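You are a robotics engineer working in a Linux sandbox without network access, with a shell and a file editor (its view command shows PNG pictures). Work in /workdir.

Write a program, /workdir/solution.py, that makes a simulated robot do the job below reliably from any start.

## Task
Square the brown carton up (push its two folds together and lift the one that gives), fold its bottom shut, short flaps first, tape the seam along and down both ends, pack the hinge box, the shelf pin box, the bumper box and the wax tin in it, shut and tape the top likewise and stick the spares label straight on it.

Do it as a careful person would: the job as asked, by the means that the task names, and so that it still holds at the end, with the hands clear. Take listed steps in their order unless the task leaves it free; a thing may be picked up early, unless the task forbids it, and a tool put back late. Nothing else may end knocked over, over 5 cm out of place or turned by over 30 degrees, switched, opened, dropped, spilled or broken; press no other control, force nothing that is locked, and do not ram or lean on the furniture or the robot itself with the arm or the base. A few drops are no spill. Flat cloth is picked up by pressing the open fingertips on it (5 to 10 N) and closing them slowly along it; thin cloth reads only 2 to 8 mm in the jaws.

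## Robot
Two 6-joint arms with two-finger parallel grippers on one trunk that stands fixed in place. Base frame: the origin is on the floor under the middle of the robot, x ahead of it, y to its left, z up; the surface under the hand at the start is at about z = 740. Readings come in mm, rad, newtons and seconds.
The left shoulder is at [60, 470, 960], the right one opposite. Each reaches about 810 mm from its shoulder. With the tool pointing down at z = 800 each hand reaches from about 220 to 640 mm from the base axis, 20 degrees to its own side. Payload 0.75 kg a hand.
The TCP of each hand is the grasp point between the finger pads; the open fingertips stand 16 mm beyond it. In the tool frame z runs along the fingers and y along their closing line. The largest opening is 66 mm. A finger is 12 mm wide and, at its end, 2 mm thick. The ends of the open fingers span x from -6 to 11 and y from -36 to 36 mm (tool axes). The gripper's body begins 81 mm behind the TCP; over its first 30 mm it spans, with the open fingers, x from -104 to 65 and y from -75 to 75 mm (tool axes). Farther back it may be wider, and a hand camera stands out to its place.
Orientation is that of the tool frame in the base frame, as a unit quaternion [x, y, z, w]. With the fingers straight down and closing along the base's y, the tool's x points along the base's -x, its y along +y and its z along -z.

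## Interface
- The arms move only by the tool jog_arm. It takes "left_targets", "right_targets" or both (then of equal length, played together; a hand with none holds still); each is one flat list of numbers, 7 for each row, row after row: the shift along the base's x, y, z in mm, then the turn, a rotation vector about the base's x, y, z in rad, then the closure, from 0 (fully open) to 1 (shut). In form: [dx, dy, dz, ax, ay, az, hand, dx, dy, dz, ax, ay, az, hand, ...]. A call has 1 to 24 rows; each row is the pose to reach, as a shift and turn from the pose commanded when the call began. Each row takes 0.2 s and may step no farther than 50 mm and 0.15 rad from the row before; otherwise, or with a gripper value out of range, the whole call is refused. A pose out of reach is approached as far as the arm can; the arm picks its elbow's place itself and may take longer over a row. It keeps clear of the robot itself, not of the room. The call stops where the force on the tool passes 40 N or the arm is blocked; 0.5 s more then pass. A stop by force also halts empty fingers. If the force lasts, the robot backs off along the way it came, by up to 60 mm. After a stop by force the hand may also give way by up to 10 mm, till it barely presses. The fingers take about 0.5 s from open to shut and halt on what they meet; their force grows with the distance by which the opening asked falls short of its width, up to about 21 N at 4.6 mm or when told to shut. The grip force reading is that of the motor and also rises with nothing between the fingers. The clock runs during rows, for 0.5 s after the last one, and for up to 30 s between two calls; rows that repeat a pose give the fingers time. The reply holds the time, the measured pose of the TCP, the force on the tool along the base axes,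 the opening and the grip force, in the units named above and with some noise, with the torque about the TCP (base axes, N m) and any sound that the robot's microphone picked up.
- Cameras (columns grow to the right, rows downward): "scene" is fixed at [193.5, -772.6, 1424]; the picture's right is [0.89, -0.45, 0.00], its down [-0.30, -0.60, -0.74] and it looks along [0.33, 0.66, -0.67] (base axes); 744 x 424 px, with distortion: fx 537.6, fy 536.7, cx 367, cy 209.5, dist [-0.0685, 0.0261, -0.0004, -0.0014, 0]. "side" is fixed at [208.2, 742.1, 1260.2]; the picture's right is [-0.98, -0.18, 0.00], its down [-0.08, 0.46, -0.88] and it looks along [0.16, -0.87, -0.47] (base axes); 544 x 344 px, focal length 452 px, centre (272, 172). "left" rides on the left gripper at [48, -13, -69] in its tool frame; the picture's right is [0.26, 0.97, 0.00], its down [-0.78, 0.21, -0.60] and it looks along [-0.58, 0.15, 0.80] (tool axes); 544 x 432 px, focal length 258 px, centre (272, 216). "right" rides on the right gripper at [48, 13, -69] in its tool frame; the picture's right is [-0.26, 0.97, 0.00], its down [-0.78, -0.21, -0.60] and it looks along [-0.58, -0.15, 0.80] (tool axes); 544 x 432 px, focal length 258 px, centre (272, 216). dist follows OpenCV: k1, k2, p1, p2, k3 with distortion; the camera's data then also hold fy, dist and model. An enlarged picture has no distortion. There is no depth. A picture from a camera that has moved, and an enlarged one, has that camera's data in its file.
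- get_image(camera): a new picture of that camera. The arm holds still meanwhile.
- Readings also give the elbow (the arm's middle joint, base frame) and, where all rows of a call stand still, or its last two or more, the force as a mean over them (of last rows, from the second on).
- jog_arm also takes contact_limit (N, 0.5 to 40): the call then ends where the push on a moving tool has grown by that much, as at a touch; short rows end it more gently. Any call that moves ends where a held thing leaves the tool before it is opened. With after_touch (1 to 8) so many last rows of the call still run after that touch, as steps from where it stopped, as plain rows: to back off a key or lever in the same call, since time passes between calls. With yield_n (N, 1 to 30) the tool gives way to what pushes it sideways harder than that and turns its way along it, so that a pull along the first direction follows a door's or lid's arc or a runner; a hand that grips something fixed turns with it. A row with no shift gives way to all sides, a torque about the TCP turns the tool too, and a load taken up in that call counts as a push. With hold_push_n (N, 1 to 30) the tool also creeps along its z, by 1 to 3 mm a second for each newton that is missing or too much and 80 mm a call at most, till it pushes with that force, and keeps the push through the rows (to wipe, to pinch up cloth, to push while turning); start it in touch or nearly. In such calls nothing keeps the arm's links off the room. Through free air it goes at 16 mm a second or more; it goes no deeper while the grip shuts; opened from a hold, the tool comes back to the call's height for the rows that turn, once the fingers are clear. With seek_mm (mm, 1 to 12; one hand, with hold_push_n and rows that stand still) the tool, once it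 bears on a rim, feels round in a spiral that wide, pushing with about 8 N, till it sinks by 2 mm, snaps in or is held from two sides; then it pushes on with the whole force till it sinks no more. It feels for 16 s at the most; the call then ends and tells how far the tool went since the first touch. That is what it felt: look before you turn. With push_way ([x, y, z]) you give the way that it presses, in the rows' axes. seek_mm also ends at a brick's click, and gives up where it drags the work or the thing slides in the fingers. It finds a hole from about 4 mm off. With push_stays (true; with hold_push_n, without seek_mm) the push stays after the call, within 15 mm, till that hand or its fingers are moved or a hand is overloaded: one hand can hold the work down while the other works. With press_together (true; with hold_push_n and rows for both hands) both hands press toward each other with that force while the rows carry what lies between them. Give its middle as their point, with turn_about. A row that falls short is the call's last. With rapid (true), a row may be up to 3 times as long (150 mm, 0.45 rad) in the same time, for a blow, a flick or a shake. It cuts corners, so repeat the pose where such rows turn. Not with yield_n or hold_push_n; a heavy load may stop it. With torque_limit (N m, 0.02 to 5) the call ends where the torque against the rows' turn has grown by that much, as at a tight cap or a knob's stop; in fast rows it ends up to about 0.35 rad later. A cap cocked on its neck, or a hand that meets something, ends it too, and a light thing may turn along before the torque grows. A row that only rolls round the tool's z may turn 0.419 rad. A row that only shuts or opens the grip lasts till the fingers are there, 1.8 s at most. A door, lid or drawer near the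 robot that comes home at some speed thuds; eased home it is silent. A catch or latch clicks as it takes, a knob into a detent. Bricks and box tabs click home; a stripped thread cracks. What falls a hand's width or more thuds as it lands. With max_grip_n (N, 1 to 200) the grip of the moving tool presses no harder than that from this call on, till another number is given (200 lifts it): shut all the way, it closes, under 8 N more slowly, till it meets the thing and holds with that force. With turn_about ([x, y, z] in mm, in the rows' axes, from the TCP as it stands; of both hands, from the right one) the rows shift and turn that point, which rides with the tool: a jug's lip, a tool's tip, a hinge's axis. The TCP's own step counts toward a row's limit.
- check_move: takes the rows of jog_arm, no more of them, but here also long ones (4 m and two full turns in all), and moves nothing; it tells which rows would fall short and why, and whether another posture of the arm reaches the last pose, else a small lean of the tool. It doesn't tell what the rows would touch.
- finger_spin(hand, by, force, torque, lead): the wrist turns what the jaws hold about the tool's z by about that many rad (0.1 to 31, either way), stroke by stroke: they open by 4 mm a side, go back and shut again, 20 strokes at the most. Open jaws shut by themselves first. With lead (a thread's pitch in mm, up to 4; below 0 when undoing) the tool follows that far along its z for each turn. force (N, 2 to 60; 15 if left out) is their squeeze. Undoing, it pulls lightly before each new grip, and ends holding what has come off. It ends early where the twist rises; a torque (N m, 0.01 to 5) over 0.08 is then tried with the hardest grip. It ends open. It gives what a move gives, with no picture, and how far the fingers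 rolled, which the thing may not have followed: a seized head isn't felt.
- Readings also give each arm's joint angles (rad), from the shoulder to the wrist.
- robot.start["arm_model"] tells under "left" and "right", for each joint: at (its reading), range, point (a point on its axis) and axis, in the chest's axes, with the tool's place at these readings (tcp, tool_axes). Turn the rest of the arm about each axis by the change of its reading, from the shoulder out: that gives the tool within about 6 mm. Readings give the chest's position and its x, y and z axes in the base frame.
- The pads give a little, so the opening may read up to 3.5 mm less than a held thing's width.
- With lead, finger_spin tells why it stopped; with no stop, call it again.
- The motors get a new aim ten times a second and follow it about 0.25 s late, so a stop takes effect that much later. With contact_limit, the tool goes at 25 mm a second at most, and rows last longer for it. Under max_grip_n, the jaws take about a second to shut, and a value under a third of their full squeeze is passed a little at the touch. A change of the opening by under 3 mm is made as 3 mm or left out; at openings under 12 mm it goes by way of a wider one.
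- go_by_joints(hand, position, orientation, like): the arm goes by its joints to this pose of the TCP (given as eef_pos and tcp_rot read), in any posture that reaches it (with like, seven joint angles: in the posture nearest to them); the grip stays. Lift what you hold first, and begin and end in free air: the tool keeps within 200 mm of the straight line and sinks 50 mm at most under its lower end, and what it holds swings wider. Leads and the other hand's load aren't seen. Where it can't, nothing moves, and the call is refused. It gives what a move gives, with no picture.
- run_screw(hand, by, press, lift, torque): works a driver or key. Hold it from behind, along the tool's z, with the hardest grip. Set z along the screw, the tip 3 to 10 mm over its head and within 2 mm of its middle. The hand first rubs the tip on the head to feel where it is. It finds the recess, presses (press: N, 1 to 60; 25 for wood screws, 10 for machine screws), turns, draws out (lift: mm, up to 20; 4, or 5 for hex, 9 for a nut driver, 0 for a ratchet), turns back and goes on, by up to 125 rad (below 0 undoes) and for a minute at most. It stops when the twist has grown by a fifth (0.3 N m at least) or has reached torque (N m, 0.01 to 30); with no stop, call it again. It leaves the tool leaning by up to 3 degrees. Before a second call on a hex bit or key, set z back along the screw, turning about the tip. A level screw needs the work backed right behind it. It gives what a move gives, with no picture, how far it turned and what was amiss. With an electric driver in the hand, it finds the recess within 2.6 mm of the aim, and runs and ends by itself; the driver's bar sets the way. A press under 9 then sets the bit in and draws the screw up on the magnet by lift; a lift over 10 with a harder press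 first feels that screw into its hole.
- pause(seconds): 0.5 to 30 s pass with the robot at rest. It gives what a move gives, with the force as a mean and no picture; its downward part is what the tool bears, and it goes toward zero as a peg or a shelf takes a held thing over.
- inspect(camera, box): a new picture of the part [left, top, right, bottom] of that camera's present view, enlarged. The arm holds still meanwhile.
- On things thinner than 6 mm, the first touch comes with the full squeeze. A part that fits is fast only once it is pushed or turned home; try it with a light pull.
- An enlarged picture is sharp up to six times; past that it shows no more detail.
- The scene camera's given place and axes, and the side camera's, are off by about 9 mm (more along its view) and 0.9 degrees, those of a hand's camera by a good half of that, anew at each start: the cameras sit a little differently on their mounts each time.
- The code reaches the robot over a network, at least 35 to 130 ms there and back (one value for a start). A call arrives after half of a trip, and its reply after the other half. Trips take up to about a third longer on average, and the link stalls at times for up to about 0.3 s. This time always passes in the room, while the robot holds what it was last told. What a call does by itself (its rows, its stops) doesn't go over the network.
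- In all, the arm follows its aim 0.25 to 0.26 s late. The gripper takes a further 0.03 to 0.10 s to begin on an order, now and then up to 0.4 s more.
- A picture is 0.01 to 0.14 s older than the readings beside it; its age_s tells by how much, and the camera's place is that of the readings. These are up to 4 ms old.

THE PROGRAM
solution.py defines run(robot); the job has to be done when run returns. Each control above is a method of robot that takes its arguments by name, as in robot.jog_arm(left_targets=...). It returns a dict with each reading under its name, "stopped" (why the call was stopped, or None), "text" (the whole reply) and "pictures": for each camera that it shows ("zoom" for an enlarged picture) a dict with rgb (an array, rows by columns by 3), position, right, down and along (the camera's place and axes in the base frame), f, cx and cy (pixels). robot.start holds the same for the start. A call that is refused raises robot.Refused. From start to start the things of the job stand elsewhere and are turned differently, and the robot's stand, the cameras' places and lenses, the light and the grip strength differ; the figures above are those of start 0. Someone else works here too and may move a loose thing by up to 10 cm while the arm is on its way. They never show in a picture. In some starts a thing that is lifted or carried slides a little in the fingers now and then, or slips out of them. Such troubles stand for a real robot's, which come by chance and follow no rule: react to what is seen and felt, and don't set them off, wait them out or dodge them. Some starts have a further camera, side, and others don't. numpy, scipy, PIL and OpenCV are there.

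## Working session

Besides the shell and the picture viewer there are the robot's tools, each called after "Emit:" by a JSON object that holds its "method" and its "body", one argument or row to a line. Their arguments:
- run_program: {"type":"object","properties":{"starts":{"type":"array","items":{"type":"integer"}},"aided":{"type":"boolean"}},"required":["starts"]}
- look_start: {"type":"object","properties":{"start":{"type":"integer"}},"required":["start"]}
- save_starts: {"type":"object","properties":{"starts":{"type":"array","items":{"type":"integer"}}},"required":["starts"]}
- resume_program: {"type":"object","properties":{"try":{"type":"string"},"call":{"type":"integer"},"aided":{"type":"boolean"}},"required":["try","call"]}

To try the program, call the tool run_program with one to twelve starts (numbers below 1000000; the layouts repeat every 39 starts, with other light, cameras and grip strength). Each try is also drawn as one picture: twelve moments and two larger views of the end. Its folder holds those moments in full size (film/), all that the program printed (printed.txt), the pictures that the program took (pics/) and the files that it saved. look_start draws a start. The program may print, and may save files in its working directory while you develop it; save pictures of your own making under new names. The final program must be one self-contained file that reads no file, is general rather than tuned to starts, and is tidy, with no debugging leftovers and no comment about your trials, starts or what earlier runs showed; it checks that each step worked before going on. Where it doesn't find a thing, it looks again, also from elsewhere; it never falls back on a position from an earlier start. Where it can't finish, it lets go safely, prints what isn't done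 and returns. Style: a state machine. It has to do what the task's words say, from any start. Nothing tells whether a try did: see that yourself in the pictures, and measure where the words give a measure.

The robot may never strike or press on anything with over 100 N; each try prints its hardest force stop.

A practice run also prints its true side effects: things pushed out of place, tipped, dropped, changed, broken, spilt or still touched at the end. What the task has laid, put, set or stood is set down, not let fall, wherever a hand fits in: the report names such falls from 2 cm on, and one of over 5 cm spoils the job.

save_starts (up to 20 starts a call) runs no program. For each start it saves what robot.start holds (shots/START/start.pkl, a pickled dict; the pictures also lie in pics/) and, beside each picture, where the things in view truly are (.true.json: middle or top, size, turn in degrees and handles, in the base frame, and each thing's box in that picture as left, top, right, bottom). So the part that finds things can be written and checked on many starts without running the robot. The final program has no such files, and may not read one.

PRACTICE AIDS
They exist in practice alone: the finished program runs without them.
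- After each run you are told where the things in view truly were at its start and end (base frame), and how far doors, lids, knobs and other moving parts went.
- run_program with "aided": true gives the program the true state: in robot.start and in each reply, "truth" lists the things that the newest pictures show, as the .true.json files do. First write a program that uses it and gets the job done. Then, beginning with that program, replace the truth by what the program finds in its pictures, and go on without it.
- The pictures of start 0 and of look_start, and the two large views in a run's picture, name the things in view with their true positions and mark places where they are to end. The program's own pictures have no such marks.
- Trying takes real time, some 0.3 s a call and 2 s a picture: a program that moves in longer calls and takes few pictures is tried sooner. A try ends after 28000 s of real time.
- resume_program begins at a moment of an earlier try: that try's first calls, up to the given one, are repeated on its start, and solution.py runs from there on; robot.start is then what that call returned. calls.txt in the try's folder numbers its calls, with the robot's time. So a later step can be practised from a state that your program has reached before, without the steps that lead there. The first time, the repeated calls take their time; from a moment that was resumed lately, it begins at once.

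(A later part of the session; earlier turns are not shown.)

Emit:
{"method": "run_program", "body": {
  "starts": [40,41,42,43,44,45,47,49,50,51,52,56],
  "aided": true
}}

```text
start 40: the program ran to its end; ended at 747 s after 392 calls; force stops 0; side effects: none; picture: runs/110_start40/film.png
truly, at the start (base frame, mm): brown carton middle [360.0, -198.0, 742.0], turned -90.0 degrees; hinge box middle [242.0, 10.0, 760.0], turned -20.0 degrees; brown carton inside top [315.0, -198.0, 828.0], turned -90.0 degrees; shelf pin box middle [314.0, 146.0, 755.0], turned 64.0 degrees; bumper box middle [390.0, 137.0, 752.0], turned -93.0 degrees; wax tin middle [407.0, 29.0, 757.0], turned -56.0 degrees; spares label middle [505.0, 42.0, 815.0], turned -90.0 degrees; brown carton back wall middle [360.0, -368.0, 752.0], turned to 178.0 degrees (shut 90.0, open 0.0); brown carton back bottom flap middle [266.0, -368.0, 752.0], turned to 0.0 degrees (shut 90.0, open 0.0); brown carton back top flap middle [454.0, -368.0, 752.0], turned to 0.0 degrees (shut 90.0, open 0.0); brown carton right wall middle [360.0, -403.0, 745.0], turned to 2.0 degrees (shut 90.0, open 0.0); brown carton left wall middle [360.0, -163.0, 749.0], turned to 2.0 degrees (shut 90.0, open 0.0); brown carton right bottom flap middle [270.0, -403.0, 745.0], turned to -0.0 degrees (shut 90.0, open 0.0); brown carton right top flap middle [450.0, -403.0, 745.0], turned to -0.0 degrees (shut 90.0, open 0.0); brown carton front bottom flap middle [266.0, -198.0, 742.0], turned to 0.0 degrees (shut 90.0, open 0.0); brown carton front top flap middle [454.0, -198.0, 742.0], turned to 0.0 degrees (shut 90.0, open 0.0)
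truly, at the end (base frame, mm): brown carton middle [433.0, -151.0, 876.0], turned 90.0 degrees; hinge box middle [247.0, 216.0, 760.0], turned 0.0 degrees; brown carton inside top [347.0, -151.0, 921.0], turned 90.0 degrees; shelf pin box middle [314.0, 146.0, 755.0], turned 64.0 degrees; bumper box middle [390.0, 137.0, 752.0], turned -93.0 degrees; wax tin middle [457.0, 188.0, 757.0], turned -57.0 degrees; spares label middle [505.0, 42.0, 815.0], turned -90.0 degrees; brown carton left bottom flap middle [347.0, -230.0, 921.0], turned to 92.8 degrees (shut 90.0, open 0.0); brown carton left wall middle [347.0, -273.0, 876.0], turned to 89.9 degrees (shut 90.0, open 0.0); brown carton front bottom flap middle [390.0, -151.0, 927.0], turned to 90.4 degrees (shut 90.0, open 0.0); brown carton back bottom flap middle [303.0, -151.0, 927.0], turned to 90.4 degrees (shut 90.0, open 0.0); brown carton left top flap middle [347.0, -273.0, 787.0], turned to -0.0 degrees (shut 90.0, open 0.0); red tape gun middle [456.0, -634.0, 769.0], turned 7.0 degrees; brown carton back wall middle [260.0, -151.0, 876.0], turned to 90.1 degrees (shut 90.0, open 0.0); brown carton right bottom flap middle [346.0, -72.0, 921.0], turned to 92.6 degrees (shut 90.0, open 0.0)
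truly, parts that move: brown carton back wall turns from 90 (shut) to 0 (open) degrees: 178 at the start, 45 to 178 on the way, 90.1 at the end; brown carton back bottom flap turns from 90 (shut) to 0 (open) degrees: 0 at the start, -2.1 to 90.4 on the way, 90.4 at the end; brown carton back top flap turns from 90 (shut) to 0 (open) degrees: 0 at the start, -0.4 to 1.5 on the way, 0.6 at the end; brown carton right wall turns from 90 (shut) to 0 (open) degrees: 2 at the start, 2 to 135 on the way, 89.9 at the end; brown carton left wall turns from 90 (shut) to 0 (open) degrees: 2 at the start, 2 to 135 on the way, 89.9 at the end; brown carton right bottom flap turns from 90 (shut) to 0 (open) degrees: -0 at the start, -0 to 152.1 on the way, 92.6 at the end; brown carton right top flap turns from 90 (shut) to 0 (open) degrees: -0 at the start, -0 to -0 on the way, -0 at the end; brown carton front bottom flap turns from 90 (shut) to 0 (open) degrees: 0 at the start, -0.6 to 90.4 on the way, 90.4 at the end
 lBf=93 rBf=93
  #332 confirm True tape [454, -634, 7] err [-0.6  1.1] 0
== #338 t=664 cpu 44 lay_tape
  #339 hold [-59.2 -17.5  22.   51.8] centre err [ 2.3 -0.4 -2.1] tilt 53/52 yaw 8/8
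  #343 hold [-59.5 -17.7  22.   53. ] centre err [ 5.  -0.9 -1.2] tilt 91/90 yaw 87/92
  #349 heard: rip
  #351 heard: rip
  #353 heard: rip
  #355 heard: rip
  #356 heard: snap
== #357 t=698 cpu 45 return_gun
  #358 hold [-60.4 -17.6  21.9  53.5] centre err [ 6.9 -0.8 -1.4] tilt 91/90 yaw 85/92
  #360 hold [-59.6 -17.8  21.9  51. ] centre err [ 2.1 -0.2 -2.5] tilt 52/52 yaw 8/8
  #365 confirm True tape [456, -634, 7] err [0.  0.4] 0
== #366 t=716 cpu 46 assess
   taped ###############...
  #370 seen [ 350.5 -151.5    0. ] sh 91 [90. 90.] [90. 90.] [1.73] | true c[346, -151, 876] y0.2 bBf=90 fBf=90 lBf=93 lw=90 rBf=93
== #370 t=724 cpu 46 roll
roll: the hands find no way to do this step
== #370 t=724 cpu 47 recover
== #371 t=727 cpu 47 assess
   taped ###############...
  #374 seen [ 350.5 -152.     0. ] sh 91 [90. 90.] [90. 90.] [1.73] | true c[346, -151, 876] y0.2 bBf=90 fBf=90 lBf=93 lw=90 rBf=93
== #374 t=728 cpu 47 roll
roll: the hands find no way to do this step
== #374 t=728 cpu 48 recover
== #375 t=730 cpu 48 assess
   taped ################..
  #378 seen [ 350.5 -153.     0. ] sh 91 [90. 90.] [90. 90.] [1.78] | true c[346, -151, 876] y0.2 bBf=90 fBf=90 lBf=93 lw=90 rBf=93
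== #378 t=731 cpu 49 roll
roll: the hands find no way to do this step
== #378 t=731 cpu 49 recover
== #379 t=734 cpu 49 assess
   taped ################..
  #382 seen [ 350.5 -152.     0. ] sh 91 [90. 90.] [90. 90.] [1.78] | true c[346, -151, 876] y0.2 bBf=90 fBf=90 lBf=93 lw=90 rBf=93
== #382 t=734 cpu 50 roll
roll: the hands find no way to do this step
== #382 t=734 cpu 50 recover
== #383 t=737 cpu 50 assess
   taped ###############...
  #386 seen [ 350.5 -152.     0. ] sh 91 [90. 90.] [90. 90.] [1.73] | true c[346, -151, 876] y0.2 bBf=90 fBf=90 lBf=93 lw=90 rBf=93
== #386 t=738 cpu 51 roll
roll: the hands find no way to do this step
== #386 t=738 cpu 52 recover
== #387 t=740 cpu 52 assess
   taped ################..
  #390 seen [ 350.5 -152.5    0. ] sh 92 [90. 90.] [90. 90.] [1.78] | true c[346, -151, 876] y0.2 bBf=90 fBf=90 lBf=93 lw=90 rBf=93
== #390 t=741 cpu 52 roll
roll: the hands find no way to do this step
Not done: packing the hinge box, packing the wax tin, packing the shelf pin box, packing the bumper box, shutting and taping the top, sticking the label on
END failures {'roll': 6}

start 41: the program ran to its end; ended at 1276 s after 658 calls; force stops 0; side effects: none; picture: runs/110_start41/film.png
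truly, at the start (base frame, mm): brown carton middle [419.0, -139.0, 742.0], turned -77.0 degrees; hinge box middle [356.0, 101.0, 760.0], turned -36.0 degrees; brown carton inside top [376.0, -149.0, 828.0], turned -77.0 degrees; shelf pin box middle [408.0, 271.0, 755.0], turned -176.0 degrees; bumper box middle [515.0, 187.0, 752.0], turned 70.0 degrees; wax tin middle [481.0, 90.0, 757.0], turned 81.0 degrees; spares label middle [640.0, 169.0, 815.0], turned -120.0 degrees; brown carton left bottom flap middle [324.0, -124.0, 749.0], turned to 0.0 degrees (shut 90.0, open 0.0); brown carton front bottom flap middle [327.0, -160.0, 742.0], turned to 0.0 degrees (shut 90.0, open 0.0); brown carton left wall middle [411.0, -105.0, 749.0], turned to 2.0 degrees (shut 90.0, open 0.0); brown carton left top flap middle [499.0, -85.0, 749.0], turned to 0.0 degrees (shut 90.0, open 0.0); brown carton back bottom flap middle [364.0, -325.0, 752.0], turned to 0.0 degrees (shut 90.0, open 0.0); brown carton front top flap middle [511.0, -119.0, 742.0], turned to 0.0 degrees (shut 90.0, open 0.0); brown carton back wall middle [456.0, -305.0, 752.0], turned to 178.0 degrees (shut 90.0, open 0.0); label feeder middle [663.0, 156.0, 777.0], turned -120.0 degrees; brown carton right bottom flap middle [376.0, -359.0, 745.0], turned to -0.0 degrees (shut 90.0, open 0.0)
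truly, at the end (base frame, mm): brown carton middle [467.0, -157.0, 792.0], turned -92.0 degrees; hinge box middle [368.0, -159.0, 763.0], turned 178.0 degrees; brown carton inside top [380.0, -154.0, 748.0], turned -92.0 degrees; shelf pin box middle [398.0, -159.0, 798.0], turned 178.0 degrees; bumper box middle [397.0, -160.0, 828.0], turned 178.0 degrees; wax tin middle [336.0, -157.0, 801.0], turned -101.0 degrees; spares label middle [339.0, -148.0, 845.0], turned 177.0 degrees; brown carton right top flap middle [376.0, -235.0, 837.0], turned to 92.7 degrees (shut 90.0, open 0.0); brown carton right wall middle [376.0, -279.0, 792.0], turned to 88.3 degrees (shut 90.0, open 0.0); red tape gun middle [505.0, -486.0, 769.0], turned -11.0 degrees; brown carton back top flap middle [336.0, -158.0, 843.0], turned to 89.5 degrees (shut 90.0, open 0.0); brown carton front top flap middle [424.0, -156.0, 843.0], turned to 90.1 degrees (shut 90.0, open 0.0); packing tape roll middle [460.0, -693.0, 764.0], turned 90.0 degrees; brown carton right bottom flap middle [376.0, -235.0, 745.0], turned to 89.7 degrees (shut 90.0, open 0.0)
truly, parts that move: brown carton left bottom flap turns from 90 (shut) to 0 (open) degrees: 0 at the start, 0 to 153.4 on the way, 89.7 at the end; brown carton front bottom flap turns from 90 (shut) to 0 (open) degrees: 0 at the start, -0.6 to 90.4 on the way, 90 at the end; brown carton left wall turns from 90 (shut) to 0 (open) degrees: 2 at the start, 2 to 135 on the way, 88.3 at the end; brown carton left top flap turns from 90 (shut) to 0 (open) degrees: 0 at the start, 0 to 150.7 on the way, 91.7 at the end; brown carton back bottom flap turns from 90 (shut) to 0 (open) degrees: 0 at the start, -2.4 to 90.4 on the way, 90 at the end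; brown carton front top flap turns from 90 (shut) to 0 (open) degrees: 0 at the start, -83.7 to 90.3 on the way, 90.1 at the end; brown carton back wall turns from 90 (shut) to 0 (open) degrees: 178 at the start, 45 to 178 on the way, 91.7 at the end; brown carton right bottom flap turns from 90 (shut) to 0 (open) degrees: -0 at the start, -0 to 152.6 on the way, 89.7 at the end
5 -156.5    2.2] sh 90 [90. 90.] [90. 90.] [1.14] | true c[376, -160, 792] y1.9 btf=90 ftf=90 lBf=90 ltf=92 lw=88 rBf=90 rtf=93
== #549 t=1075 cpu 66 spin
== #556 t=1090 cpu 66 assess
   taped ...#.######.......
  #559 seen [ 380. -157.  -91.] sh 90 [90. 90.] [90. 90.] [1.0, 0.64] | true c[377, -160, 792] y88.4 bBf=90 btf=90 fBf=90 ftf=90 ltf=92 lw=88 rtf=93
== #559 t=1092 cpu 67 spin
== #564 t=1106 cpu 67 assess
   taped .......########...
  #567 seen [ 415.  -154.5    0.2] sh 90 [90. 90.] [90. 90.] [1.13, 0.62] | true c[408, -159, 792] y-0.5 btf=89 ftf=90 lBf=90 ltf=92 lw=88 rBf=90 rtf=93
== #567 t=1108 cpu 67 shift
== #571 t=1120 cpu 68 assess
   taped .......########...
  #574 seen [ 387.  -152.    -1.5] sh 90 [90. 90.] [90. 90.] [1.14] | true c[380, -156, 793] y-2.1 btf=89 ftf=90 lBf=90 ltf=92 lw=88 rBf=90 rtf=93
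== #574 t=1123 cpu 68 hold_seam
== #577 t=1129 cpu 68 fetch_gun
   taped .......########...
  #579 seen [ 386.  -149.    -0.5] sh 90 [90. 90.] [90. 90.] [1.18] | true c[380, -156, 792] y-2.1 bBf=90 btf=89 fBf=90 ftf=90 lBf=90 ltf=92 lw=88 rtf=93
  #581 confirm True tape [516, -482, -10] err [9.4 5.4] 0
== #586 t=1144 cpu 69 lay_tape
  #587 hold [-57.  -16.4  17.1  51.9] centre err [9.4 5.  1.1] tilt 53/50 yaw -14/-15
  #591 hold [-59.5 -16.4  17.4  49.9] centre err [11.7  2.8  2.6] tilt 87/87 yaw 94/95
  #594 heard: rip
  #595 heard: rip
  #596 heard: rip
  #599 hold [-58.5 -17.   17.4  49.5] centre err [10.2  3.9  2.5] tilt 89/89 yaw 92/96
  #603 heard: rip
  #604 heard: rip
  #605 heard: rip
  #606 heard: rip
  #607 heard: snap
== #608 t=1185 cpu 70 return_gun
  #609 hold [-59.2 -16.8  17.4  49.5] centre err [11.3  3.7  2.3] tilt 91/89 yaw 88/92
  #612 hold [-60.1 -17.4  20.9  49.9] centre err [10.7  5.3 -1.2] tilt 51/50 yaw -11/-12
  #617 confirm True tape [514, -482, -11] err [8.9 4.1] 0
== #618 t=1204 cpu 70 assess
   taped ###############...
  #621 seen [ 387.5 -152.    -2. ] sh 90 [90. 90.] [90. 90.] [1.13] | true c[380, -156, 792] y-1.9 btf=90 ftf=90 lBf=90 ltf=92 lw=88 rBf=90 rtf=93
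== #621 t=1207 cpu 71 fetch_label
== #634 t=1232 cpu 71 stick_label
  label in hand (array([ 0.5, -1. ,  0. , 34.5]), np.float64(0.9777718695709555)) {'name': 'spares label', 'centre': [339.0, -148.0, 845.0], 'size': [76.0, 114.0, 0.0], 'yaw': 177.0, 'tilt': 1, 'foot_top_z': [845.0, 846.0]}
== #653 t=1265 cpu 71 assess
== #653 t=1265 cpu 71 finish
The carton is packed, taped and labelled; the label is 0 degrees off the seam.
END failures {'fold_long': 1}

start 42: the program ran to its end; ended at 1140 s after 606 calls; force stops 4, the hardest at 47 N; side effects: hinge box was let fall 3 cm into its place; shelf pin box was let fall 4 cm into its place; bumper box was let fall 2 cm into its place; wax tin was let fall 3 cm into its place; picture: runs/110_start42/film.png
truly, at the start (base frame, mm): brown carton middle [421.0, -256.0, 742.0], turned -76.0 degrees; hinge box middle [329.0, -60.0, 760.0], turned -24.0 degrees; brown carton inside top [378.0, -267.0, 828.0], turned -76.0 degrees; shelf pin box middle [424.0, 85.0, 755.0], turned -63.0 degrees; bumper box middle [295.0, 124.0, 752.0], turned 116.0 degrees; wax tin middle [443.0, -11.0, 757.0], turned -98.0 degrees; spares label middle [538.0, 77.0, 815.0], turned -98.0 degrees; brown carton front bottom flap middle [330.0, -279.0, 742.0], turned to 0.0 degrees (shut 90.0, open 0.0); brown carton left bottom flap middle [326.0, -244.0, 749.0], turned to 0.0 degrees (shut 90.0, open 0.0); brown carton back bottom flap middle [372.0, -444.0, 752.0], turned to 0.0 degrees (shut 90.0, open 0.0); brown carton left wall middle [413.0, -222.0, 749.0], turned to 2.0 degrees (shut 90.0, open 0.0); brown carton back wall middle [463.0, -421.0, 752.0], turned to 178.0 degrees (shut 90.0, open 0.0);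 brown carton right bottom flap middle [385.0, -477.0, 745.0], turned to -0.0 degrees (shut 90.0, open 0.0); brown carton left top flap middle [500.0, -200.0, 749.0], turned to 0.0 degrees (shut 90.0, open 0.0); brown carton front top flap middle [512.0, -233.0, 742.0], turned to 0.0 degrees (shut 90.0, open 0.0); brown carton back top flap middle [554.0, -397.0, 752.0], turned to 0.0 degrees (shut 90.0, open 0.0)
truly, at the end (base frame, mm): brown carton middle [268.0, -154.0, 792.0], turned 91.0 degrees; hinge box middle [377.0, -60.0, 767.0], turned 0.0 degrees; brown carton inside top [355.0, -153.0, 748.0], turned 91.0 degrees; shelf pin box middle [333.0, -156.0, 759.0], turned 1.0 degrees; bumper box middle [331.0, -156.0, 786.0], turned -179.0 degrees; wax tin middle [401.0, -151.0, 761.0], turned -100.0 degrees; spares label middle [538.0, 77.0, 815.0], turned -98.0 degrees; brown carton left top flap middle [356.0, -276.0, 882.0], turned to -0.0 degrees (shut 90.0, open 0.0); brown carton right top flap middle [354.0, -51.0, 878.0], turned to 25.7 degrees (shut 90.0, open 0.0); brown carton right wall middle [354.0, -32.0, 792.0], turned to 90.5 degrees (shut 90.0, open 0.0); brown carton left wall middle [356.0, -276.0, 792.0], turned to 90.5 degrees (shut 90.0, open 0.0); brown carton front top flap middle [236.0, -155.0, 872.0], turned to -48.4 degrees (shut 90.0, open 0.0); brown carton back top flap middle [474.0, -154.0, 872.0], turned to -47.8 degrees (shut 90.0, open 0.0); brown carton right bottom flap middle [354.0, -76.0, 746.0], turned to 90.0 degrees (shut 90.0, open 0.0); brown carton left bottom flap middle [356.0, -233.0, 746.0], turned to 90.0 degrees (shut 90.0, open 0.0); brown carton back wall middle [442.0, -154.0, 792.0], turned to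 89.5 degrees (shut 90.0, open 0.0)
truly, parts that move: brown carton front bottom flap turns from 90 (shut) to 0 (open) degrees: 0 at the start, 0 to 90.4 on the way, 90.2 at the end; brown carton left bottom flap turns from 90 (shut) to 0 (open) degrees: 0 at the start, 0 to 152.7 on the way, 90 at the end; brown carton back bottom flap turns from 90 (shut) to 0 (open) degrees: 0 at the start, -1.7 to 90.4 on the way, 90.3 at the end; brown carton left wall turns from 90 (shut) to 0 (open) degrees: 2 at the start, 2 to 135 on the way, 90.5 at the end; brown carton back wall turns from 90 (shut) to 0 (open) degrees: 178 at the start, 45 to 178 on the way, 89.5 at the end; brown carton right bottom flap turns from 90 (shut) to 0 (open) degrees: -0 at the start, -0 to 152.5 on the way, 90 at the end; brown carton left top flap turns from 90 (shut) to 0 (open) degrees: 0 at the start, 0 to 0 on the way, -0 at the end; brown carton front top flap turns from 90 (shut) to 0 (open) degrees: 0 at the start, -84 to 0.9 on the way, -48.4 at the end
, 0] err [ 0.6 -0.8] 0
  packed shelf [329, -164, 180] err [-4.2 -8.2] -1 [333.0, -156.0, 759.0] 0
== #540 t=1041 cpu 70 assess
  #543 seen [ 354.  -155.5    0. ] sh 90 [0. 0.] [-40. -40.] [1.15] | true c[355, -154, 792] y0.5 btf=-48 ftf=-48 lBf=90 lw=90 rBf=90 rtf=26
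== #543 t=1044 cpu 71 pack
== #543 t=1044 cpu 71 relay
  #546 confirm True bumper [296, 139, 120] err [ 0.6 -0.6] 0
== #557 t=1067 cpu 72 pack
  #561 confirm True bumper [291, 55, 180] err [-0.4 -0.9] 0
pack: the bumper box does not show in the carton
== #577 t=1104 cpu 73 recover
== #578 t=1105 cpu 73 assess
  #581 seen [ 354.5 -155.5    0.5] sh 90 [0. 0.] [-39. -39.] [1.13] | true c[355, -154, 792] y0.5 btf=-48 ftf=-48 lBf=90 lw=90 rBf=90 rtf=26
== #581 t=1109 cpu 73 pack
  #584 confirm True bumper [326, -154, -2] err [-4.5  1.5] -2
pack: the right arm cannot reach [ 326. -154.  794.]
== #584 t=1117 cpu 74 recover
== #587 t=1120 cpu 74 assess
  #590 seen [ 354.5 -155.5    0.2] sh 90 [0. 0.] [-40. -40.] [1.13] | true c[355, -154, 792] y0.5 btf=-48 ftf=-48 lBf=90 lw=90 rBf=90 rtf=26
== #590 t=1124 cpu 74 pack
== #590 t=1124 cpu 75 relay
relay: the bumper box cannot be brought within reach
== #590 t=1124 cpu 75 recover
== #591 t=1127 cpu 75 assess
  #594 seen [ 353.5 -155.5   -0.2] sh 90 [0. 0.] [-40. -40.] [1.13] | true c[355, -154, 792] y0.5 btf=-48 ftf=-48 lBf=90 lw=90 rBf=90 rtf=26
== #594 t=1128 cpu 76 pack
== #594 t=1128 cpu 76 relay
relay: the bumper box cannot be brought within reach
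== #594 t=1128 cpu 77 recover
== #595 t=1131 cpu 77 assess
  #598 seen [ 354.5 -155.     0.2] sh 90 [0. 0.] [-38. -38.] [1.13] | true c[355, -154, 792] y0.5 btf=-48 ftf=-48 lBf=90 lw=90 rBf=90 rtf=26
== #598 t=1132 cpu 77 pack
== #598 t=1132 cpu 78 relay
relay: the bumper box cannot be brought within reach
== #598 t=1132 cpu 78 recover
== #599 t=1135 cpu 78 assess
  #602 seen [ 354.  -155.     0.2] sh 90 [0. 0.] [-38. -38.] [1.13] | true c[355, -154, 792] y0.5 btf=-48 ftf=-48 lBf=90 lw=90 rBf=90 rtf=26
== #602 t=1136 cpu 79 pack
== #602 t=1136 cpu 79 relay
relay: the bumper box cannot be brought within reach
== #602 t=1136 cpu 80 recover
== #603 t=1139 cpu 80 assess
  #606 seen [ 354.  -156.     0.2] sh 90 [0. 0.] [-39. -39.] [1.13] | true c[355, -154, 792] y0.5 btf=-48 ftf=-48 lBf=90 lw=90 rBf=90 rtf=26
== #606 t=1140 cpu 80 pack
== #606 t=1140 cpu 80 relay
relay: the bumper box cannot be brought within reach
END failures {'clear': 2, 'lay_tape': 1, 'return_gun': 1, 'fetch_gun': 1, 'pack': 2, 'relay': 5}

start 43: the program ran to its end; ended at 1270 s after 652 calls; force stops 0; side effects: none; picture: runs/110_start43/film.png
truly, at the start (base frame, mm): hinge box middle [352.0, 81.0, 760.0], turned 19.0 degrees; brown carton inside top [458.0, -131.0, 828.0], turned -116.0 degrees; shelf pin box middle [338.0, 219.0, 755.0], turned 167.0 degrees; bumper box middle [474.0, 59.0, 752.0], turned -165.0 degrees; wax tin middle [491.0, 174.0, 757.0], turned 55.0 degrees; spares label middle [642.0, 91.0, 815.0], turned -99.0 degrees; brown carton back bottom flap middle [340.0, -262.0, 752.0], turned to 0.0 degrees (shut 90.0, open 0.0); brown carton front bottom flap middle [414.0, -109.0, 742.0], turned to 0.0 degrees (shut 90.0, open 0.0); brown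 carton left bottom flap middle [433.0, -79.0, 749.0], turned to 0.0 degrees (shut 90.0, open 0.0); brown carton right bottom flap middle [328.0, -295.0, 745.0], turned to -0.0 degrees (shut 90.0, open 0.0); brown carton back wall middle [424.0, -303.0, 752.0], turned to 178.0 degrees (shut 90.0, open 0.0); brown carton left wall middle [514.0, -119.0, 749.0], turned to 2.0 degrees (shut 90.0, open 0.0); brown carton right wall middle [408.0, -335.0, 745.0], turned to 2.0 degrees (shut 90.0, open 0.0); brown carton back top flap middle [508.0, -344.0, 752.0], turned to 0.0 degrees (shut 90.0, open 0.0); brown carton front top flap middle [583.0, -191.0, 742.0], turned to 0.0 degrees (shut 90.0, open 0.0); brown carton left top flap middle [595.0, -158.0, 749.0], turned to 0.0 degrees (shut 90.0, open 0.0)
truly, at the end (base frame, mm): brown carton middle [466.0, -156.0, 792.0], turned -89.0 degrees; hinge box middle [363.0, -158.0, 763.0], turned -178.0 degrees; brown carton inside top [379.0, -158.0, 748.0], turned -89.0 degrees; shelf pin box middle [404.0, -157.0, 798.0], turned -178.0 degrees; bumper box middle [397.0, -157.0, 828.0], turned 1.0 degrees; wax tin middle [337.0, -160.0, 801.0], turned -123.0 degrees; spares label middle [332.0, -150.0, 846.0], turned -179.0 degrees; brown carton right top flap middle [382.0, -234.0, 837.0], turned to 92.4 degrees (shut 90.0, open 0.0); brown carton right wall middle [382.0, -277.0, 792.0], turned to 91.6 degrees (shut 90.0, open 0.0); red tape gun middle [500.0, -549.0, 769.0], turned 10.0 degrees; brown carton front top flap middle [423.0, -157.0, 843.0], turned to 90.1 degrees (shut 90.0, open 0.0); brown carton back top flap middle [336.0, -154.0, 844.0], turned to 89.4 degrees (shut 90.0, open 0.0); brown carton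 right bottom flap middle [382.0, -234.0, 745.0], turned to 89.7 degrees (shut 90.0, open 0.0)
truly, parts that move: brown carton back bottom flap turns from 90 (shut) to 0 (open) degrees: 0 at the start, 0 to 90.3 on the way, 90 at the end; brown carton front bottom flap turns from 90 (shut) to 0 (open) degrees: 0 at the start, 0 to 90.3 on the way, 90 at the end; brown carton left bottom flap turns from 90 (shut) to 0 (open) degrees: 0 at the start, 0 to 149.2 on the way, 89.7 at the end; brown carton right bottom flap turns from 90 (shut) to 0 (open) degrees: -0 at the start, -0 to 149.7 on the way, 89.7 at the end; brown carton back wall turns from 90 (shut) to 0 (open) degrees: 178 at the start, 45 to 178 on the way, 88.4 at the end; brown carton left wall turns from 90 (shut) to 0 (open) degrees: 2 at the start, 2 to 135 on the way, 91.6 at the end; brown carton right wall turns from 90 (shut) to 0 (open) degrees: 2 at the start, 2 to 135 on the way, 91.6 at the end; brown carton back top flap turns from 90 (shut) to 0 (open) degrees: 0 at the start, -80.8 to 89.8 on the way, 89.4 at the end
76.5 -153.     3. ] sh 90 [90. 90.] [90. 90.] [1.18] | true c[378, -154, 792] y2.8 btf=90 ftf=90 lBf=90 ltf=92 lw=92 rBf=90 rtf=93
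== #532 t=1047 cpu 66 spin
== #538 t=1060 cpu 67 assess
   taped ...#######........
  #541 seen [ 375.  -156.   -88.5] sh 90 [90. 90.] [90. 90.] [0.99, 0.58] | true c[380, -157, 792] y-88.6 bBf=90 btf=89 fBf=90 ftf=90 ltf=92 lw=92 rtf=93
== #541 t=1063 cpu 67 spin
== #546 t=1076 cpu 68 assess
   taped ........########..
  #549 seen [ 406.  -160.     8.5] sh 90 [90. 90.] [90. 90.] [1.1, 0.61] | true c[406, -160, 792] y8.7 btf=89 ftf=90 lBf=90 ltf=92 lw=92 rBf=90 rtf=92
== #549 t=1078 cpu 68 shift
== #557 t=1094 cpu 69 assess
   taped ........#######...
  #562 seen [ 378.5 -155.     1.5] sh 90 [90. 90.] [90. 90.] [1.13] | true c[379, -155, 792] y1.4 btf=89 ftf=90 lBf=90 ltf=92 lw=92 rBf=90 rtf=92
== #562 t=1100 cpu 69 hold_seam
== #565 t=1106 cpu 69 fetch_gun
   taped ........#######...
  #567 seen [ 378.5 -153.     1.5] sh 90 [90. 90.] [90. 90.] [1.16] | true c[379, -155, 792] y1.4 bBf=90 btf=89 fBf=90 ftf=90 lBf=90 ltf=92 lw=92 rtf=92
  #570 confirm True tape [498, -550, 11] err [0.5 0.8] 1
== #577 t=1126 cpu 70 lay_tape
  #578 hold [-59.5 -18.4  19.   50. ] centre err [1.9 1.5 1.2] tilt 52/51 yaw 11/11
  #582 hold [-60.5 -17.9  18.8  50. ] centre err [ 1.6 -0.8  0.4] tilt 89/89 yaw 94/94
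  #585 heard: rip
  #586 heard: rip
  #587 heard: rip
  #590 hold [-60.6 -18.4  18.2  50.4] centre err [ 1.1 -0.1  0.5] tilt 90/90 yaw 91/92
  #593 heard: rip
  #594 heard: rip
  #595 heard: rip
  #596 heard: rip
  #597 heard: rip
  #598 heard: snap
== #599 t=1167 cpu 71 return_gun
  #600 hold [-60.1 -17.5  16.8  53.1] centre err [ 3.4 -1.1  0.7] tilt 93/89 yaw 81/95
  #602 hold [-59.  -17.9  18.8  50.1] centre err [2.2 1.7 2.2] tilt 51/50 yaw 11/11
  #607 confirm True tape [500, -548, 11] err [-0.2  1.2] 1
== #608 t=1184 cpu 71 assess
   taped ###############...
  #612 seen [ 378.5 -154.     1.5] sh 90 [90. 90.] [90. 90.] [1.16] | true c[379, -155, 792] y1.4 btf=89 ftf=90 lBf=90 ltf=92 lw=92 rBf=90 rtf=92
== #612 t=1192 cpu 72 fetch_label
== #629 t=1228 cpu 72 stick_label
  label in hand (array([ 0.5, -2. , -0.5, 33. ]), np.float64(0.980382398069791)) {'name': 'spares label', 'centre': [332.0, -150.0, 846.0], 'size': [76.0, 114.0, 0.0], 'yaw': -179.0, 'tilt': 1, 'foot_top_z': [845.0, 846.0]}
== #647 t=1260 cpu 72 assess
== #647 t=1260 cpu 72 finish
The carton is packed, taped and labelled; the label is 1 degrees off the seam.
END failures {}

start 44: the program ran to its end; ended at 949 s after 486 calls; force stops 0; side effects: none; picture: runs/110_start44/film.png
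truly, at the start (base frame, mm): brown carton middle [437.0, -189.0, 742.0], turned -88.0 degrees; hinge box middle [329.0, -8.0, 760.0], turned -10.0 degrees; brown carton inside top [392.0, -191.0, 828.0], turned -88.0 degrees; shelf pin box middle [312.0, 135.0, 755.0], turned 136.0 degrees; bumper box middle [504.0, 182.0, 752.0], turned -126.0 degrees; wax tin middle [436.0, -2.0, 757.0], turned -110.0 degrees; spares label middle [589.0, 20.0, 815.0], turned -72.0 degrees; brown carton back bottom flap middle [350.0, -362.0, 752.0], turned to 0.0 degrees (shut 90.0, open 0.0); brown carton back wall middle [443.0, -359.0, 752.0], turned to 178.0 degrees (shut 90.0, open 0.0); brown carton right bottom flap middle [355.0, -397.0, 745.0], turned to -0.0 degrees (shut 90.0, open 0.0); brown carton right wall middle [445.0, -394.0, 745.0], turned to 2.0 degrees (shut 90.0, open 0.0); brown carton front bottom flap middle [343.0, -192.0, 742.0], turned to 0.0 degrees (shut 90.0, open 0.0); brown carton back top flap middle [537.0, -355.0, 752.0], turned to 0.0 degrees (shut 90.0, open 0.0); brown carton left bottom flap middle [346.0, -157.0, 749.0], turned to 0.0 degrees (shut 90.0, open 0.0); brown carton left wall middle [435.0, -154.0, 749.0], turned to 2.0 degrees (shut 90.0, open 0.0); brown carton right top flap middle [535.0, -390.0, 745.0], turned to -0.0 degrees (shut 90.0, open 0.0)
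truly, at the end (base frame, mm): brown carton middle [221.0, -246.0, 876.0], turned -70.0 degrees; hinge box middle [351.0, 202.0, 760.0], turned -30.0 degrees; brown carton inside top [302.0, -216.0, 921.0], turned -70.0 degrees; shelf pin box middle [312.0, 135.0, 755.0], turned 136.0 degrees; bumper box middle [504.0, 182.0, 752.0], turned -126.0 degrees; wax tin middle [425.0, 143.0, 757.0], turned -110.0 degrees; spares label middle [589.0, 21.0, 815.0], turned -72.0 degrees; brown carton right bottom flap middle [332.0, -292.0, 922.0], turned to 92.1 degrees (shut 90.0, open 0.0); brown carton right wall middle [346.0, -333.0, 876.0], turned to 87.7 degrees (shut 90.0, open 0.0); brown carton back bottom flap middle [354.0, -204.0, 953.0], turned to 53.4 degrees (shut 90.0, open 0.0); brown carton front bottom flap middle [254.0, -234.0, 953.0], turned to 53.4 degrees (shut 90.0, open 0.0); red tape gun middle [378.0, -511.0, 769.0], turned 104.0 degrees; brown carton right top flap middle [345.0, -333.0, 787.0], turned to 0.3 degrees (shut 90.0, open 0.0); brown carton back wall middle [386.0, -192.0, 876.0], turned to 92.3 degrees (shut 90.0, open 0.0); brown carton left bottom flap middle [275.0, -146.0, 921.0], turned to 92.6 degrees (shut 90.0, open 0.0); brown carton front top flap middle [222.0, -245.0, 783.0], turned to 0.9 degrees (shut 90.0, open 0.0)
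truly, parts that move: brown carton back bottom flap turns from 90 (shut) to 0 (open) degrees: 0 at the start, 0 to 90.4 on the way, 53.4 at the end; brown carton back wall turns from 90 (shut) to 0 (open) degrees: 178 at the start, 45 to 178 on the way, 92.3 at the end; brown carton right bottom flap turns from 90 (shut) to 0 (open) degrees: -0 at the start, -1 to 152.4 on the way, 92.1 at the end; brown carton right wall turns from 90 (shut) to 0 (open) degrees: 2 at the start, 2 to 135 on the way, 87.7 at the end; brown carton front bottom flap turns from 90 (shut) to 0 (open) degrees: 0 at the start, 0 to 90.4 on the way, 53.4 at the end; brown carton back top flap turns from 90 (shut) to 0 (open) degrees: 0 at the start, -10 to 2.1 on the way, -0 at the end; brown carton left bottom flap turns from 90 (shut) to 0 (open) degrees: 0 at the start, 0 to 152.7 on the way, 92.6 at the end; brown carton left wall turns from 90 (shut) to 0 (open) degrees: 2 at the start, 2 to 135 on the way, 87.7 at the end
8.] [1.02] | true c[344, -155, 876] y1.9 bBf=90 fBf=90 lBf=93 ltf=4 lw=88 rBf=92
fetch_gun: the tape gun is not to be found
== #327 t=648 cpu 51 recover
== #330 t=652 cpu 51 assess
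   taped ..................
  #333 seen [ 309. -229.   20.] sh 93 [90. 90.] [90. 88.] [1.01] | true c[304, -221, 876] y19.8 bBf=53 fBf=53 lBf=93 lw=88 rBf=92
== #333 t=656 cpu 51 shift
== #341 t=673 cpu 52 assess
   taped ........###.......
  #346 seen [ 353. -149.    0.] sh 87 [90. 90.] [90. 88.] [1.1] | true c[347, -147, 876] y0.0 bBf=53 fBf=53 lBf=93 ltf=4 lw=90 rBf=92
== #346 t=678 cpu 52 hold_seam
== #350 t=685 cpu 52 fetch_gun
   taped .............#....
  #352 seen [ 353.5 -154.5    0. ] sh 91 [90. 90.] [90. 88.] [1.08] | true c[347, -154, 876] y0.0 bBf=90 fBf=90 lBf=93 ltf=4 lw=89 rBf=92
fetch_gun: the tape gun is not to be found
== #379 t=746 cpu 55 recover
== #382 t=750 cpu 55 assess
   taped ..................
  #385 seen [ 309.5 -226.5   18. ] sh 93 [90. 90.] [90. 88.] [1.01] | true c[302, -221, 876] y19.0 bBf=53 fBf=53 lBf=93 lw=88 rBf=92
== #385 t=754 cpu 56 shift
== #392 t=769 cpu 56 assess
   taped ........###.......
  #397 seen [ 349.5 -152.     2. ] sh 88 [90. 90.] [90. 88.] [1.09] | true c[343, -148, 876] y1.9 bBf=53 fBf=53 lBf=93 ltf=4 lw=88 rBf=92
== #397 t=775 cpu 56 hold_seam
== #401 t=782 cpu 56 fetch_gun
   taped .............#....
  #403 seen [ 350.5 -156.     1.8] sh 89 [90. 90.] [90. 88.] [1.08] | true c[345, -156, 876] y1.4 bBf=90 fBf=90 lBf=93 ltf=4 lw=88 rBf=92
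fetch_gun: the tape gun is not to be found
== #430 t=843 cpu 59 recover
== #433 t=846 cpu 59 assess
   taped ..................
  #436 seen [ 308.5 -228.    18.2] sh 93 [90. 90.] [90. 89.] [1.02] | true c[302, -222, 876] y18.7 bBf=53 fBf=53 lBf=93 ltf=4 lw=88 rBf=92
== #436 t=850 cpu 60 shift
== #443 t=867 cpu 60 assess
   taped ........###.......
  #448 seen [ 350. -152.    1.] sh 86 [90. 90.] [90. 88.] [1.09] | true c[344, -148, 876] y1.4 bBf=53 fBf=53 lBf=93 ltf=4 lw=88 rBf=92
== #448 t=873 cpu 60 hold_seam
== #453 t=880 cpu 60 fetch_gun
   taped ..................
  #455 seen [ 351.  -154.5    1.8] sh 90 [90. 90.] [90. 88.] [1.03] | true c[345, -155, 876] y1.4 bBf=90 fBf=90 lBf=93 ltf=4 lw=88 rBf=92
fetch_gun: the tape gun is not to be found
Not done: shutting and taping the bottom, packing the hinge box, packing the wax tin, packing the shelf pin box, packing the bumper box, shutting and taping the top, sticking the label on
END failures {'lay_tape': 1, 'return_gun': 1, 'fetch_gun': 6}

start 45: the program ran to its end; ended at 1346 s after 694 calls; force stops 0; side effects: spares label is still touched; picture: runs/110_start45/film.png
truly, at the start (base frame, mm): brown carton middle [400.0, -147.0, 742.0], turned -103.0 degrees; hinge box middle [345.0, 222.0, 760.0], turned 137.0 degrees; brown carton inside top [356.0, -137.0, 828.0], turned -103.0 degrees; shelf pin box middle [314.0, 57.0, 755.0], turned 118.0 degrees; bumper box middle [475.0, 213.0, 752.0], turned -5.0 degrees; wax tin middle [445.0, 51.0, 757.0], turned -3.0 degrees; spares label middle [596.0, 48.0, 815.0], turned -61.0 degrees; brown carton left bottom flap middle [320.0, -93.0, 749.0], turned to 0.0 degrees (shut 90.0, open 0.0); brown carton left wall middle [408.0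, -113.0, 749.0], turned to 2.0 degrees (shut 90.0, open 0.0); brown carton back wall middle [362.0, -313.0, 752.0], turned to 178.0 degrees (shut 90.0, open 0.0); brown carton front bottom flap middle [308.0, -126.0, 742.0], turned to 0.0 degrees (shut 90.0, open 0.0); brown carton back bottom flap middle [270.0, -292.0, 752.0], turned to 0.0 degrees (shut 90.0, open 0.0); brown carton right wall middle [354.0, -347.0, 745.0], turned to 2.0 degrees (shut 90.0, open 0.0); brown carton back top flap middle [453.0, -334.0, 752.0], turned to 0.0 degrees (shut 90.0, open 0.0); label feeder middle [619.0, 60.0, 777.0], turned -61.0 degrees; brown carton front top flap middle [491.0, -168.0, 742.0], turned to 0.0 degrees (shut 90.0, open 0.0)
truly, at the end (base frame, mm): brown carton middle [267.0, -156.0, 792.0], turned 91.0 degrees; hinge box middle [366.0, -159.0, 763.0], turned 179.0 degrees; brown carton inside top [354.0, -156.0, 748.0], turned 91.0 degrees; shelf pin box middle [332.0, -159.0, 798.0], turned 2.0 degrees; bumper box middle [332.0, -158.0, 826.0], turned -1.0 degrees; wax tin middle [400.0, -159.0, 800.0], turned -1.0 degrees; spares label middle [358.0, 465.0, 1060.0], turned -1.0 degrees; brown carton left top flap middle [356.0, -237.0, 838.0], turned to 91.6 degrees (shut 90.0, open 0.0); brown carton left wall middle [355.0, -281.0, 792.0], turned to 92.0 degrees (shut 90.0, open 0.0); red tape gun middle [497.0, -554.0, 769.0], turned 5.0 degrees; brown carton back top flap middle [398.0, -161.0, 843.0], turned to 90.3 degrees (shut 90.0, open 0.0); brown carton front top flap middle [310.0, -156.0, 843.0], turned to 90.2 degrees (shut 90.0, open 0.0); brown carton left bottom flap middle [356.0, -237.0, 745.0], turned to 89.7 degrees (shut 90.0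, open 0.0); packing tape roll middle [410.0, -743.0, 764.0], turned 90.0 degrees
truly, parts that move: brown carton left bottom flap turns from 90 (shut) to 0 (open) degrees: 0 at the start, -0.1 to 152.8 on the way, 89.7 at the end; brown carton left wall turns from 90 (shut) to 0 (open) degrees: 2 at the start, 2 to 135 on the way, 92 at the end; brown carton back wall turns from 90 (shut) to 0 (open) degrees: 178 at the start, 45 to 178 on the way, 88 at the end; brown carton front bottom flap turns from 90 (shut) to 0 (open) degrees: 0 at the start, 0 to 90.4 on the way, 90 at the end; brown carton back bottom flap turns from 90 (shut) to 0 (open) degrees: 0 at the start, 0 to 90.3 on the way, 90 at the end; brown carton right wall turns from 90 (shut) to 0 (open) degrees: 2 at the start, 2 to 135 on the way, 92 at the end; brown carton back top flap turns from 90 (shut) to 0 (open) degrees: 0 at the start, -80.7 to 90.3 on the way, 90.3 at the end; brown carton front top flap turns from 90 (shut) to 0 (open) degrees: 0 at the start, -82.6 to 90.4 on the way, 90.2 at the end
0 [90. 90.] [90. 90.] [1.16, 0.54] | true c[374, -158, 792] y5.7 btf=90 ftf=90 lBf=90 ltf=92 lw=92 rBf=90 rtf=93
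== #654 t=1266 cpu 75 shift
== #664 t=1288 cpu 75 assess
   taped ################..
  #669 seen [ 352.  -157.     1.5] sh 90 [90. 90.] [90. 90.] [1.22] | true c[353, -159, 792] y0.9 btf=90 ftf=90 lBf=90 ltf=92 lw=92 rBf=90 rtf=92
== #669 t=1295 cpu 76 fetch_label
== #686 t=1330 cpu 77 stick_label
  label in hand (array([-2. , -6. ,  5. , 37.5]), np.float64(0.9554736394785712)) {'name': 'spares label', 'centre': [308.0, -160.0, 943.0], 'size': [76.0, 114.0, 0.0], 'yaw': 177.0, 'tilt': 36, 'foot_top_z': [906.0, 981.0]}
stick_label: the left arm cannot reach [ 324. -117.  927.]
== #691 t=1336 cpu 77 recover
== #691 t=1336 cpu 77 stick_label
  label in hand (array([-2. , -6. ,  5. , 37.5]), np.float64(0.9554736394785712)) {'name': 'spares label', 'centre': [308.0, -160.0, 943.0], 'size': [76.0, 114.0, 0.0], 'yaw': 177.0, 'tilt': 36, 'foot_top_z': [906.0, 981.0]}
stick_label: the left arm cannot reach [ 324. -117.  969.]
== #691 t=1336 cpu 77 recover
== #691 t=1336 cpu 77 stick_label
  label in hand (array([-2. , -6. ,  5. , 37.5]), np.float64(0.9554736394785712)) {'name': 'spares label', 'centre': [308.0, -160.0, 943.0], 'size': [76.0, 114.0, 0.0], 'yaw': 177.0, 'tilt': 36, 'foot_top_z': [906.0, 981.0]}
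stick_label: the left arm cannot reach [ 324. -117.  969.]
== #691 t=1336 cpu 77 recover
== #691 t=1336 cpu 77 stick_label
  label in hand (array([-2. , -6. ,  5. , 37.5]), np.float64(0.9554736394785712)) {'name': 'spares label', 'centre': [308.0, -160.0, 943.0], 'size': [76.0, 114.0, 0.0], 'yaw': 177.0, 'tilt': 36, 'foot_top_z': [906.0, 981.0]}
stick_label: the left arm cannot reach [ 324. -117.  969.]
== #691 t=1336 cpu 77 recover
== #691 t=1336 cpu 77 stick_label
  label in hand (array([-2. , -6. ,  5. , 37.5]), np.float64(0.9554736394785712)) {'name': 'spares label', 'centre': [308.0, -160.0, 943.0], 'size': [76.0, 114.0, 0.0], 'yaw': 177.0, 'tilt': 36, 'foot_top_z': [906.0, 981.0]}
stick_label: the left arm cannot reach [ 324. -117.  969.]
== #691 t=1336 cpu 77 recover
== #691 t=1336 cpu 77 stick_label
  label in hand (array([-2. , -6. ,  5. , 37.5]), np.float64(0.9554736394785712)) {'name': 'spares label', 'centre': [308.0, -160.0, 943.0], 'size': [76.0, 114.0, 0.0], 'yaw': 177.0, 'tilt': 36, 'foot_top_z': [906.0, 981.0]}
stick_label: the left arm cannot reach [ 324. -117.  969.]
Not done: sticking the label on
END failures {'stick_label': 6}

start 47: the program ran to its end; ended at 329 s after 189 calls; force stops 0; side effects: none; picture: runs/110_start47/film.png
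truly, at the start (base frame, mm): brown carton middle [553.0, -231.0, 742.0], turned -113.0 degrees; hinge box middle [398.0, -48.0, 760.0], turned 176.0 degrees; brown carton inside top [512.0, -213.0, 828.0], turned -113.0 degrees; shelf pin box middle [375.0, 139.0, 755.0], turned -36.0 degrees; bumper box middle [507.0, 23.0, 752.0], turned -101.0 degrees; wax tin middle [485.0, 138.0, 757.0], turned -115.0 degrees; spares label middle [614.0, 63.0, 815.0], turned -92.0 degrees; brown carton back bottom flap middle [399.0, -350.0, 752.0], turned to 0.0 degrees (shut 90.0, open 0.0); brown carton back wall middle [485.0, -387.0, 752.0], turned to 178.0 degrees (shut 90.0, open 0.0); brown carton right bottom flap middle [389.0, -384.0, 745.0], turned to -0.0 degrees (shut 90.0, open 0.0); brown carton right wall middle [471.0, -420.0, 745.0], turned to 2.0 degrees (shut 90.0, open 0.0); brown carton front bottom flap middle [467.0, -194.0, 742.0], turned to 0.0 degrees (shut 90.0, open 0.0); brown carton left bottom flap middle [484.0, -163.0, 749.0], turned to 0.0 degrees (shut 90.0, open 0.0); brown carton back top flap middle [571.0, -424.0, 752.0], turned to 0.0 degrees (shut 90.0, open 0.0); brown carton left wall middle [567.0, -199.0, 749.0], turned to 2.0 degrees (shut 90.0, open 0.0); brown carton right top flap middle [554.0, -455.0, 745.0], turned to -0.0 degrees (shut 90.0, open 0.0)
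truly, at the end (base frame, mm): brown carton middle [483.0, -149.0, 742.0], turned -121.0 degrees; hinge box middle [402.0, 211.0, 760.0], turned -179.0 degrees; brown carton inside top [444.0, -126.0, 829.0], turned -121.0 degrees; shelf pin box middle [375.0, 139.0, 755.0], turned -36.0 degrees; bumper box middle [498.0, 217.0, 752.0], turned -91.0 degrees; wax tin middle [485.0, 138.0, 757.0], turned -115.0 degrees; spares label middle [614.0, 63.0, 815.0], turned -92.0 degrees; brown carton right top flap middle [454.0, -371.0, 745.0], turned to -0.1 degrees (shut 90.0, open 0.0); brown carton back top flap middle [475.0, -343.0, 751.0], turned to 0.4 degrees (shut 90.0, open 0.0); red tape gun middle [458.0, -642.0, 769.0], turned 5.0 degrees; brown carton right wall middle [376.0, -325.0, 745.0], turned to 2.0 degrees (shut 90.0, open 0.0); brown carton back wall middle [395.0, -295.0, 752.0], turned to 178.0 degrees (shut 90.0, open 0.0); brown carton right bottom flap middle [300.0, -278.0, 745.0], turned to -0.1 degrees (shut 90.0, open 0.0); brown carton back bottom flap middle [314.0, -246.0, 751.0], turned to 0.4 degrees (shut 90.0, open 0.0)
truly, parts that move: brown carton back bottom flap turns from 90 (shut) to 0 (open) degrees: 0 at the start, 0 to 0.6 on the way, 0.4 at the end; brown carton back wall turns from 90 (shut) to 0 (open) degrees: 178 at the start, 178 to 178 on the way, 178 at the end; brown carton right bottom flap turns from 90 (shut) to 0 (open) degrees: -0 at the start, -0.2 to -0 on the way, -0.1 at the end; brown carton right wall turns from 90 (shut) to 0 (open) degrees: 2 at the start, 2 to 2.1 on the way, 2 at the end; brown carton front bottom flap turns from 90 (shut) to 0 (open) degrees: 0 at the start, 0 to 0 on the way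, 0 at the end; brown carton left bottom flap turns from 90 (shut) to 0 (open) degrees: 0 at the start, 0 to 0.3 on the way, 0.3 at the end; brown carton back top flap turns from 90 (shut) to 0 (open) degrees: 0 at the start, 0 to 0.5 on the way, 0.4 at the end; brown carton left wall turns from 90 (shut) to 0 (open) degrees: 2 at the start, 2 to 2.1 on the way, 2 at the end
== #0 t=0 cpu 0 calibrate
== #47 t=89 cpu 26 survey
== #47 t=89 cpu 32 lay_out
   flat [517, -307, -23] err [-2.9  2.2] 0 | label [639, 66, -4] err [-1.1  4.5] -2 | tape [458, -640, 6] err [-0.5  2.2] 1 | hinge [395, -46, -4] err [-3.2  1.6] 0 | wax [483, 140, 0] err [-2.4  1.9] 0 | shelf [371, 140, 144] err [-4.2  1.3] 0 | bumper [506, 26, 80] err [-1.4  3.1] 0 front 266.0
   station [ 376. -150.] bench [ 426.9 -232.1  -22.9]
== #47 t=89 cpu 38 clear
  #49 confirm True bumper [504, 26, 80] err [-2.7  2.5] 1
== #62 t=140 cpu 39 clear
  #64 confirm True hinge [395, -47, -4] err [-3.2  0.9] 0
clear: the hinge box is not in the grip
== #72 t=157 cpu 40 recover
== #75 t=162 cpu 40 assess
== #75 t=162 cpu 40 clear
  #77 confirm False hinge [357, -133, -11] err [-3.7 -8.7] -0
  #80 confirm True hinge [361, -124, -11] err [0.4 0.1] -0
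== #92 t=187 cpu 40 clear
== #92 t=187 cpu 40 drag
== #100 t=201 cpu 41 drag
== #109 t=211 cpu 41 drag
== #112 t=214 cpu 42 crack
crack: the carton does not open
== #126 t=238 cpu 42 recover
== #131 t=246 cpu 42 assess
== #131 t=246 cpu 42 clear
== #131 t=246 cpu 42 drag
== #134 t=250 cpu 42 crack
crack: the carton does not open
== #147 t=273 cpu 42 recover
== #152 t=280 cpu 42 assess
== #152 t=280 cpu 42 clear
== #152 t=280 cpu 42 drag
== #155 t=284 cpu 43 crack
crack: the hands cannot get at the carton's folds
== #155 t=284 cpu 43 recover
== #158 t=287 cpu 43 assess
== #158 t=287 cpu 43 clear
== #158 t=287 cpu 43 drag
== #161 t=288 cpu 43 crack
crack: the hands cannot get at the carton's folds
== #161 t=288 cpu 43 recover
== #164 t=292 cpu 43 assess
== #164 t=292 cpu 43 clear
== #164 t=292 cpu 43 drag
== #167 t=293 cpu 44 crack
crack: the hands cannot get at the carton's folds
== #167 t=293 cpu 44 recover
== #170 t=297 cpu 44 assess
== #170 t=297 cpu 44 clear
== #170 t=297 cpu 44 drag
== #173 t=298 cpu 44 crack
crack: the carton does not open
Not done: squaring the carton up, shutting and taping the bottom, packing the hinge box, packing the wax tin, packing the shelf pin box, packing the bumper box, shutting and taping the top, sticking the label on
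END failures {'clear': 1, 'crack': 6}

start 49: the program ran to its end; ended at 1058 s after 581 calls; force stops 5, the hardest at 62 N; side effects: none; picture: runs/110_start49/film.png
truly, at the start (base frame, mm): brown carton middle [431.0, -185.0, 742.0], turned -89.0 degrees; hinge box middle [499.0, 276.0, 760.0], turned 163.0 degrees; brown carton inside top [386.0, -186.0, 828.0], turned -89.0 degrees; shelf pin box middle [463.0, 4.0, 755.0], turned 120.0 degrees; bumper box middle [390.0, 119.0, 752.0], turned 35.0 degrees; wax tin middle [290.0, 21.0, 757.0], turned -2.0 degrees; spares label middle [597.0, 65.0, 815.0], turned -87.0 degrees; brown carton left bottom flap middle [341.0, -152.0, 749.0], turned to 0.0 degrees (shut 90.0, open 0.0); brown carton front bottom flap middle [337.0, -187.0, 742.0], turned to 0.0 degrees (shut 90.0, open 0.0); brown carton left wall middle [430.0, -150.0, 749.0], turned to 2.0 degrees (shut 90.0, open 0.0); brown carton back bottom flap middle [340.0, -357.0, 752.0], turned to 0.0 degrees (shut 90.0, open 0.0); brown carton back wall middle [434.0, -355.0, 752.0], turned to 178.0 degrees (shut 90.0, open 0.0); brown carton left top flap middle [520.0, -148.0, 749.0], turned to 0.0 degrees (shut 90.0, open 0.0); brown carton right bottom flap middle [345.0, -392.0, 745.0], turned to -0.0 degrees (shut 90.0, open 0.0); brown carton front top flap middle [525.0, -184.0, 742.0], turned to 0.0 degrees (shut 90.0, open 0.0); brown carton right wall middle [435.0, -390.0, 745.0], turned to 2.0 degrees (shut 90.0, open 0.0)
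truly, at the end (base frame, mm): brown carton middle [266.0, -175.0, 876.0], turned -96.0 degrees; hinge box middle [499.0, 276.0, 760.0], turned 163.0 degrees; brown carton inside top [353.0, -184.0, 921.0], turned -96.0 degrees; shelf pin box middle [490.0, 143.0, 755.0], turned 121.0 degrees; bumper box middle [383.0, 141.0, 752.0], turned 30.0 degrees; wax tin middle [295.0, 141.0, 757.0], turned -2.0 degrees; spares label middle [597.0, 65.0, 815.0], turned -87.0 degrees; brown carton right bottom flap middle [338.0, -314.0, 966.0], turned to -6.8 degrees (shut 90.0, open 0.0); brown carton right wall middle [339.0, -309.0, 876.0], turned to 87.6 degrees (shut 90.0, open 0.0); brown carton back bottom flap middle [398.0, -196.0, 911.0], turned to 111.7 degrees (shut 90.0, open 0.0); brown carton back wall middle [438.0, -201.0, 876.0], turned to 92.4 degrees (shut 90.0, open 0.0); brown carton front bottom flap middle [306.0, -179.0, 911.0], turned to 112.1 degrees (shut 90.0, open 0.0); brown carton right top flap middle [339.0, -308.0, 786.0], turned to 1.2 degrees (shut 90.0, open 0.0); red tape gun middle [518.0, -596.0, 769.0], turned -4.0 degrees; brown carton back top flap middle [434.0, -200.0, 783.0], turned to 5.5 degrees (shut 90.0, open 0.0); packing tape roll middle [410.0, -743.0, 764.0], turned 90.0 degrees
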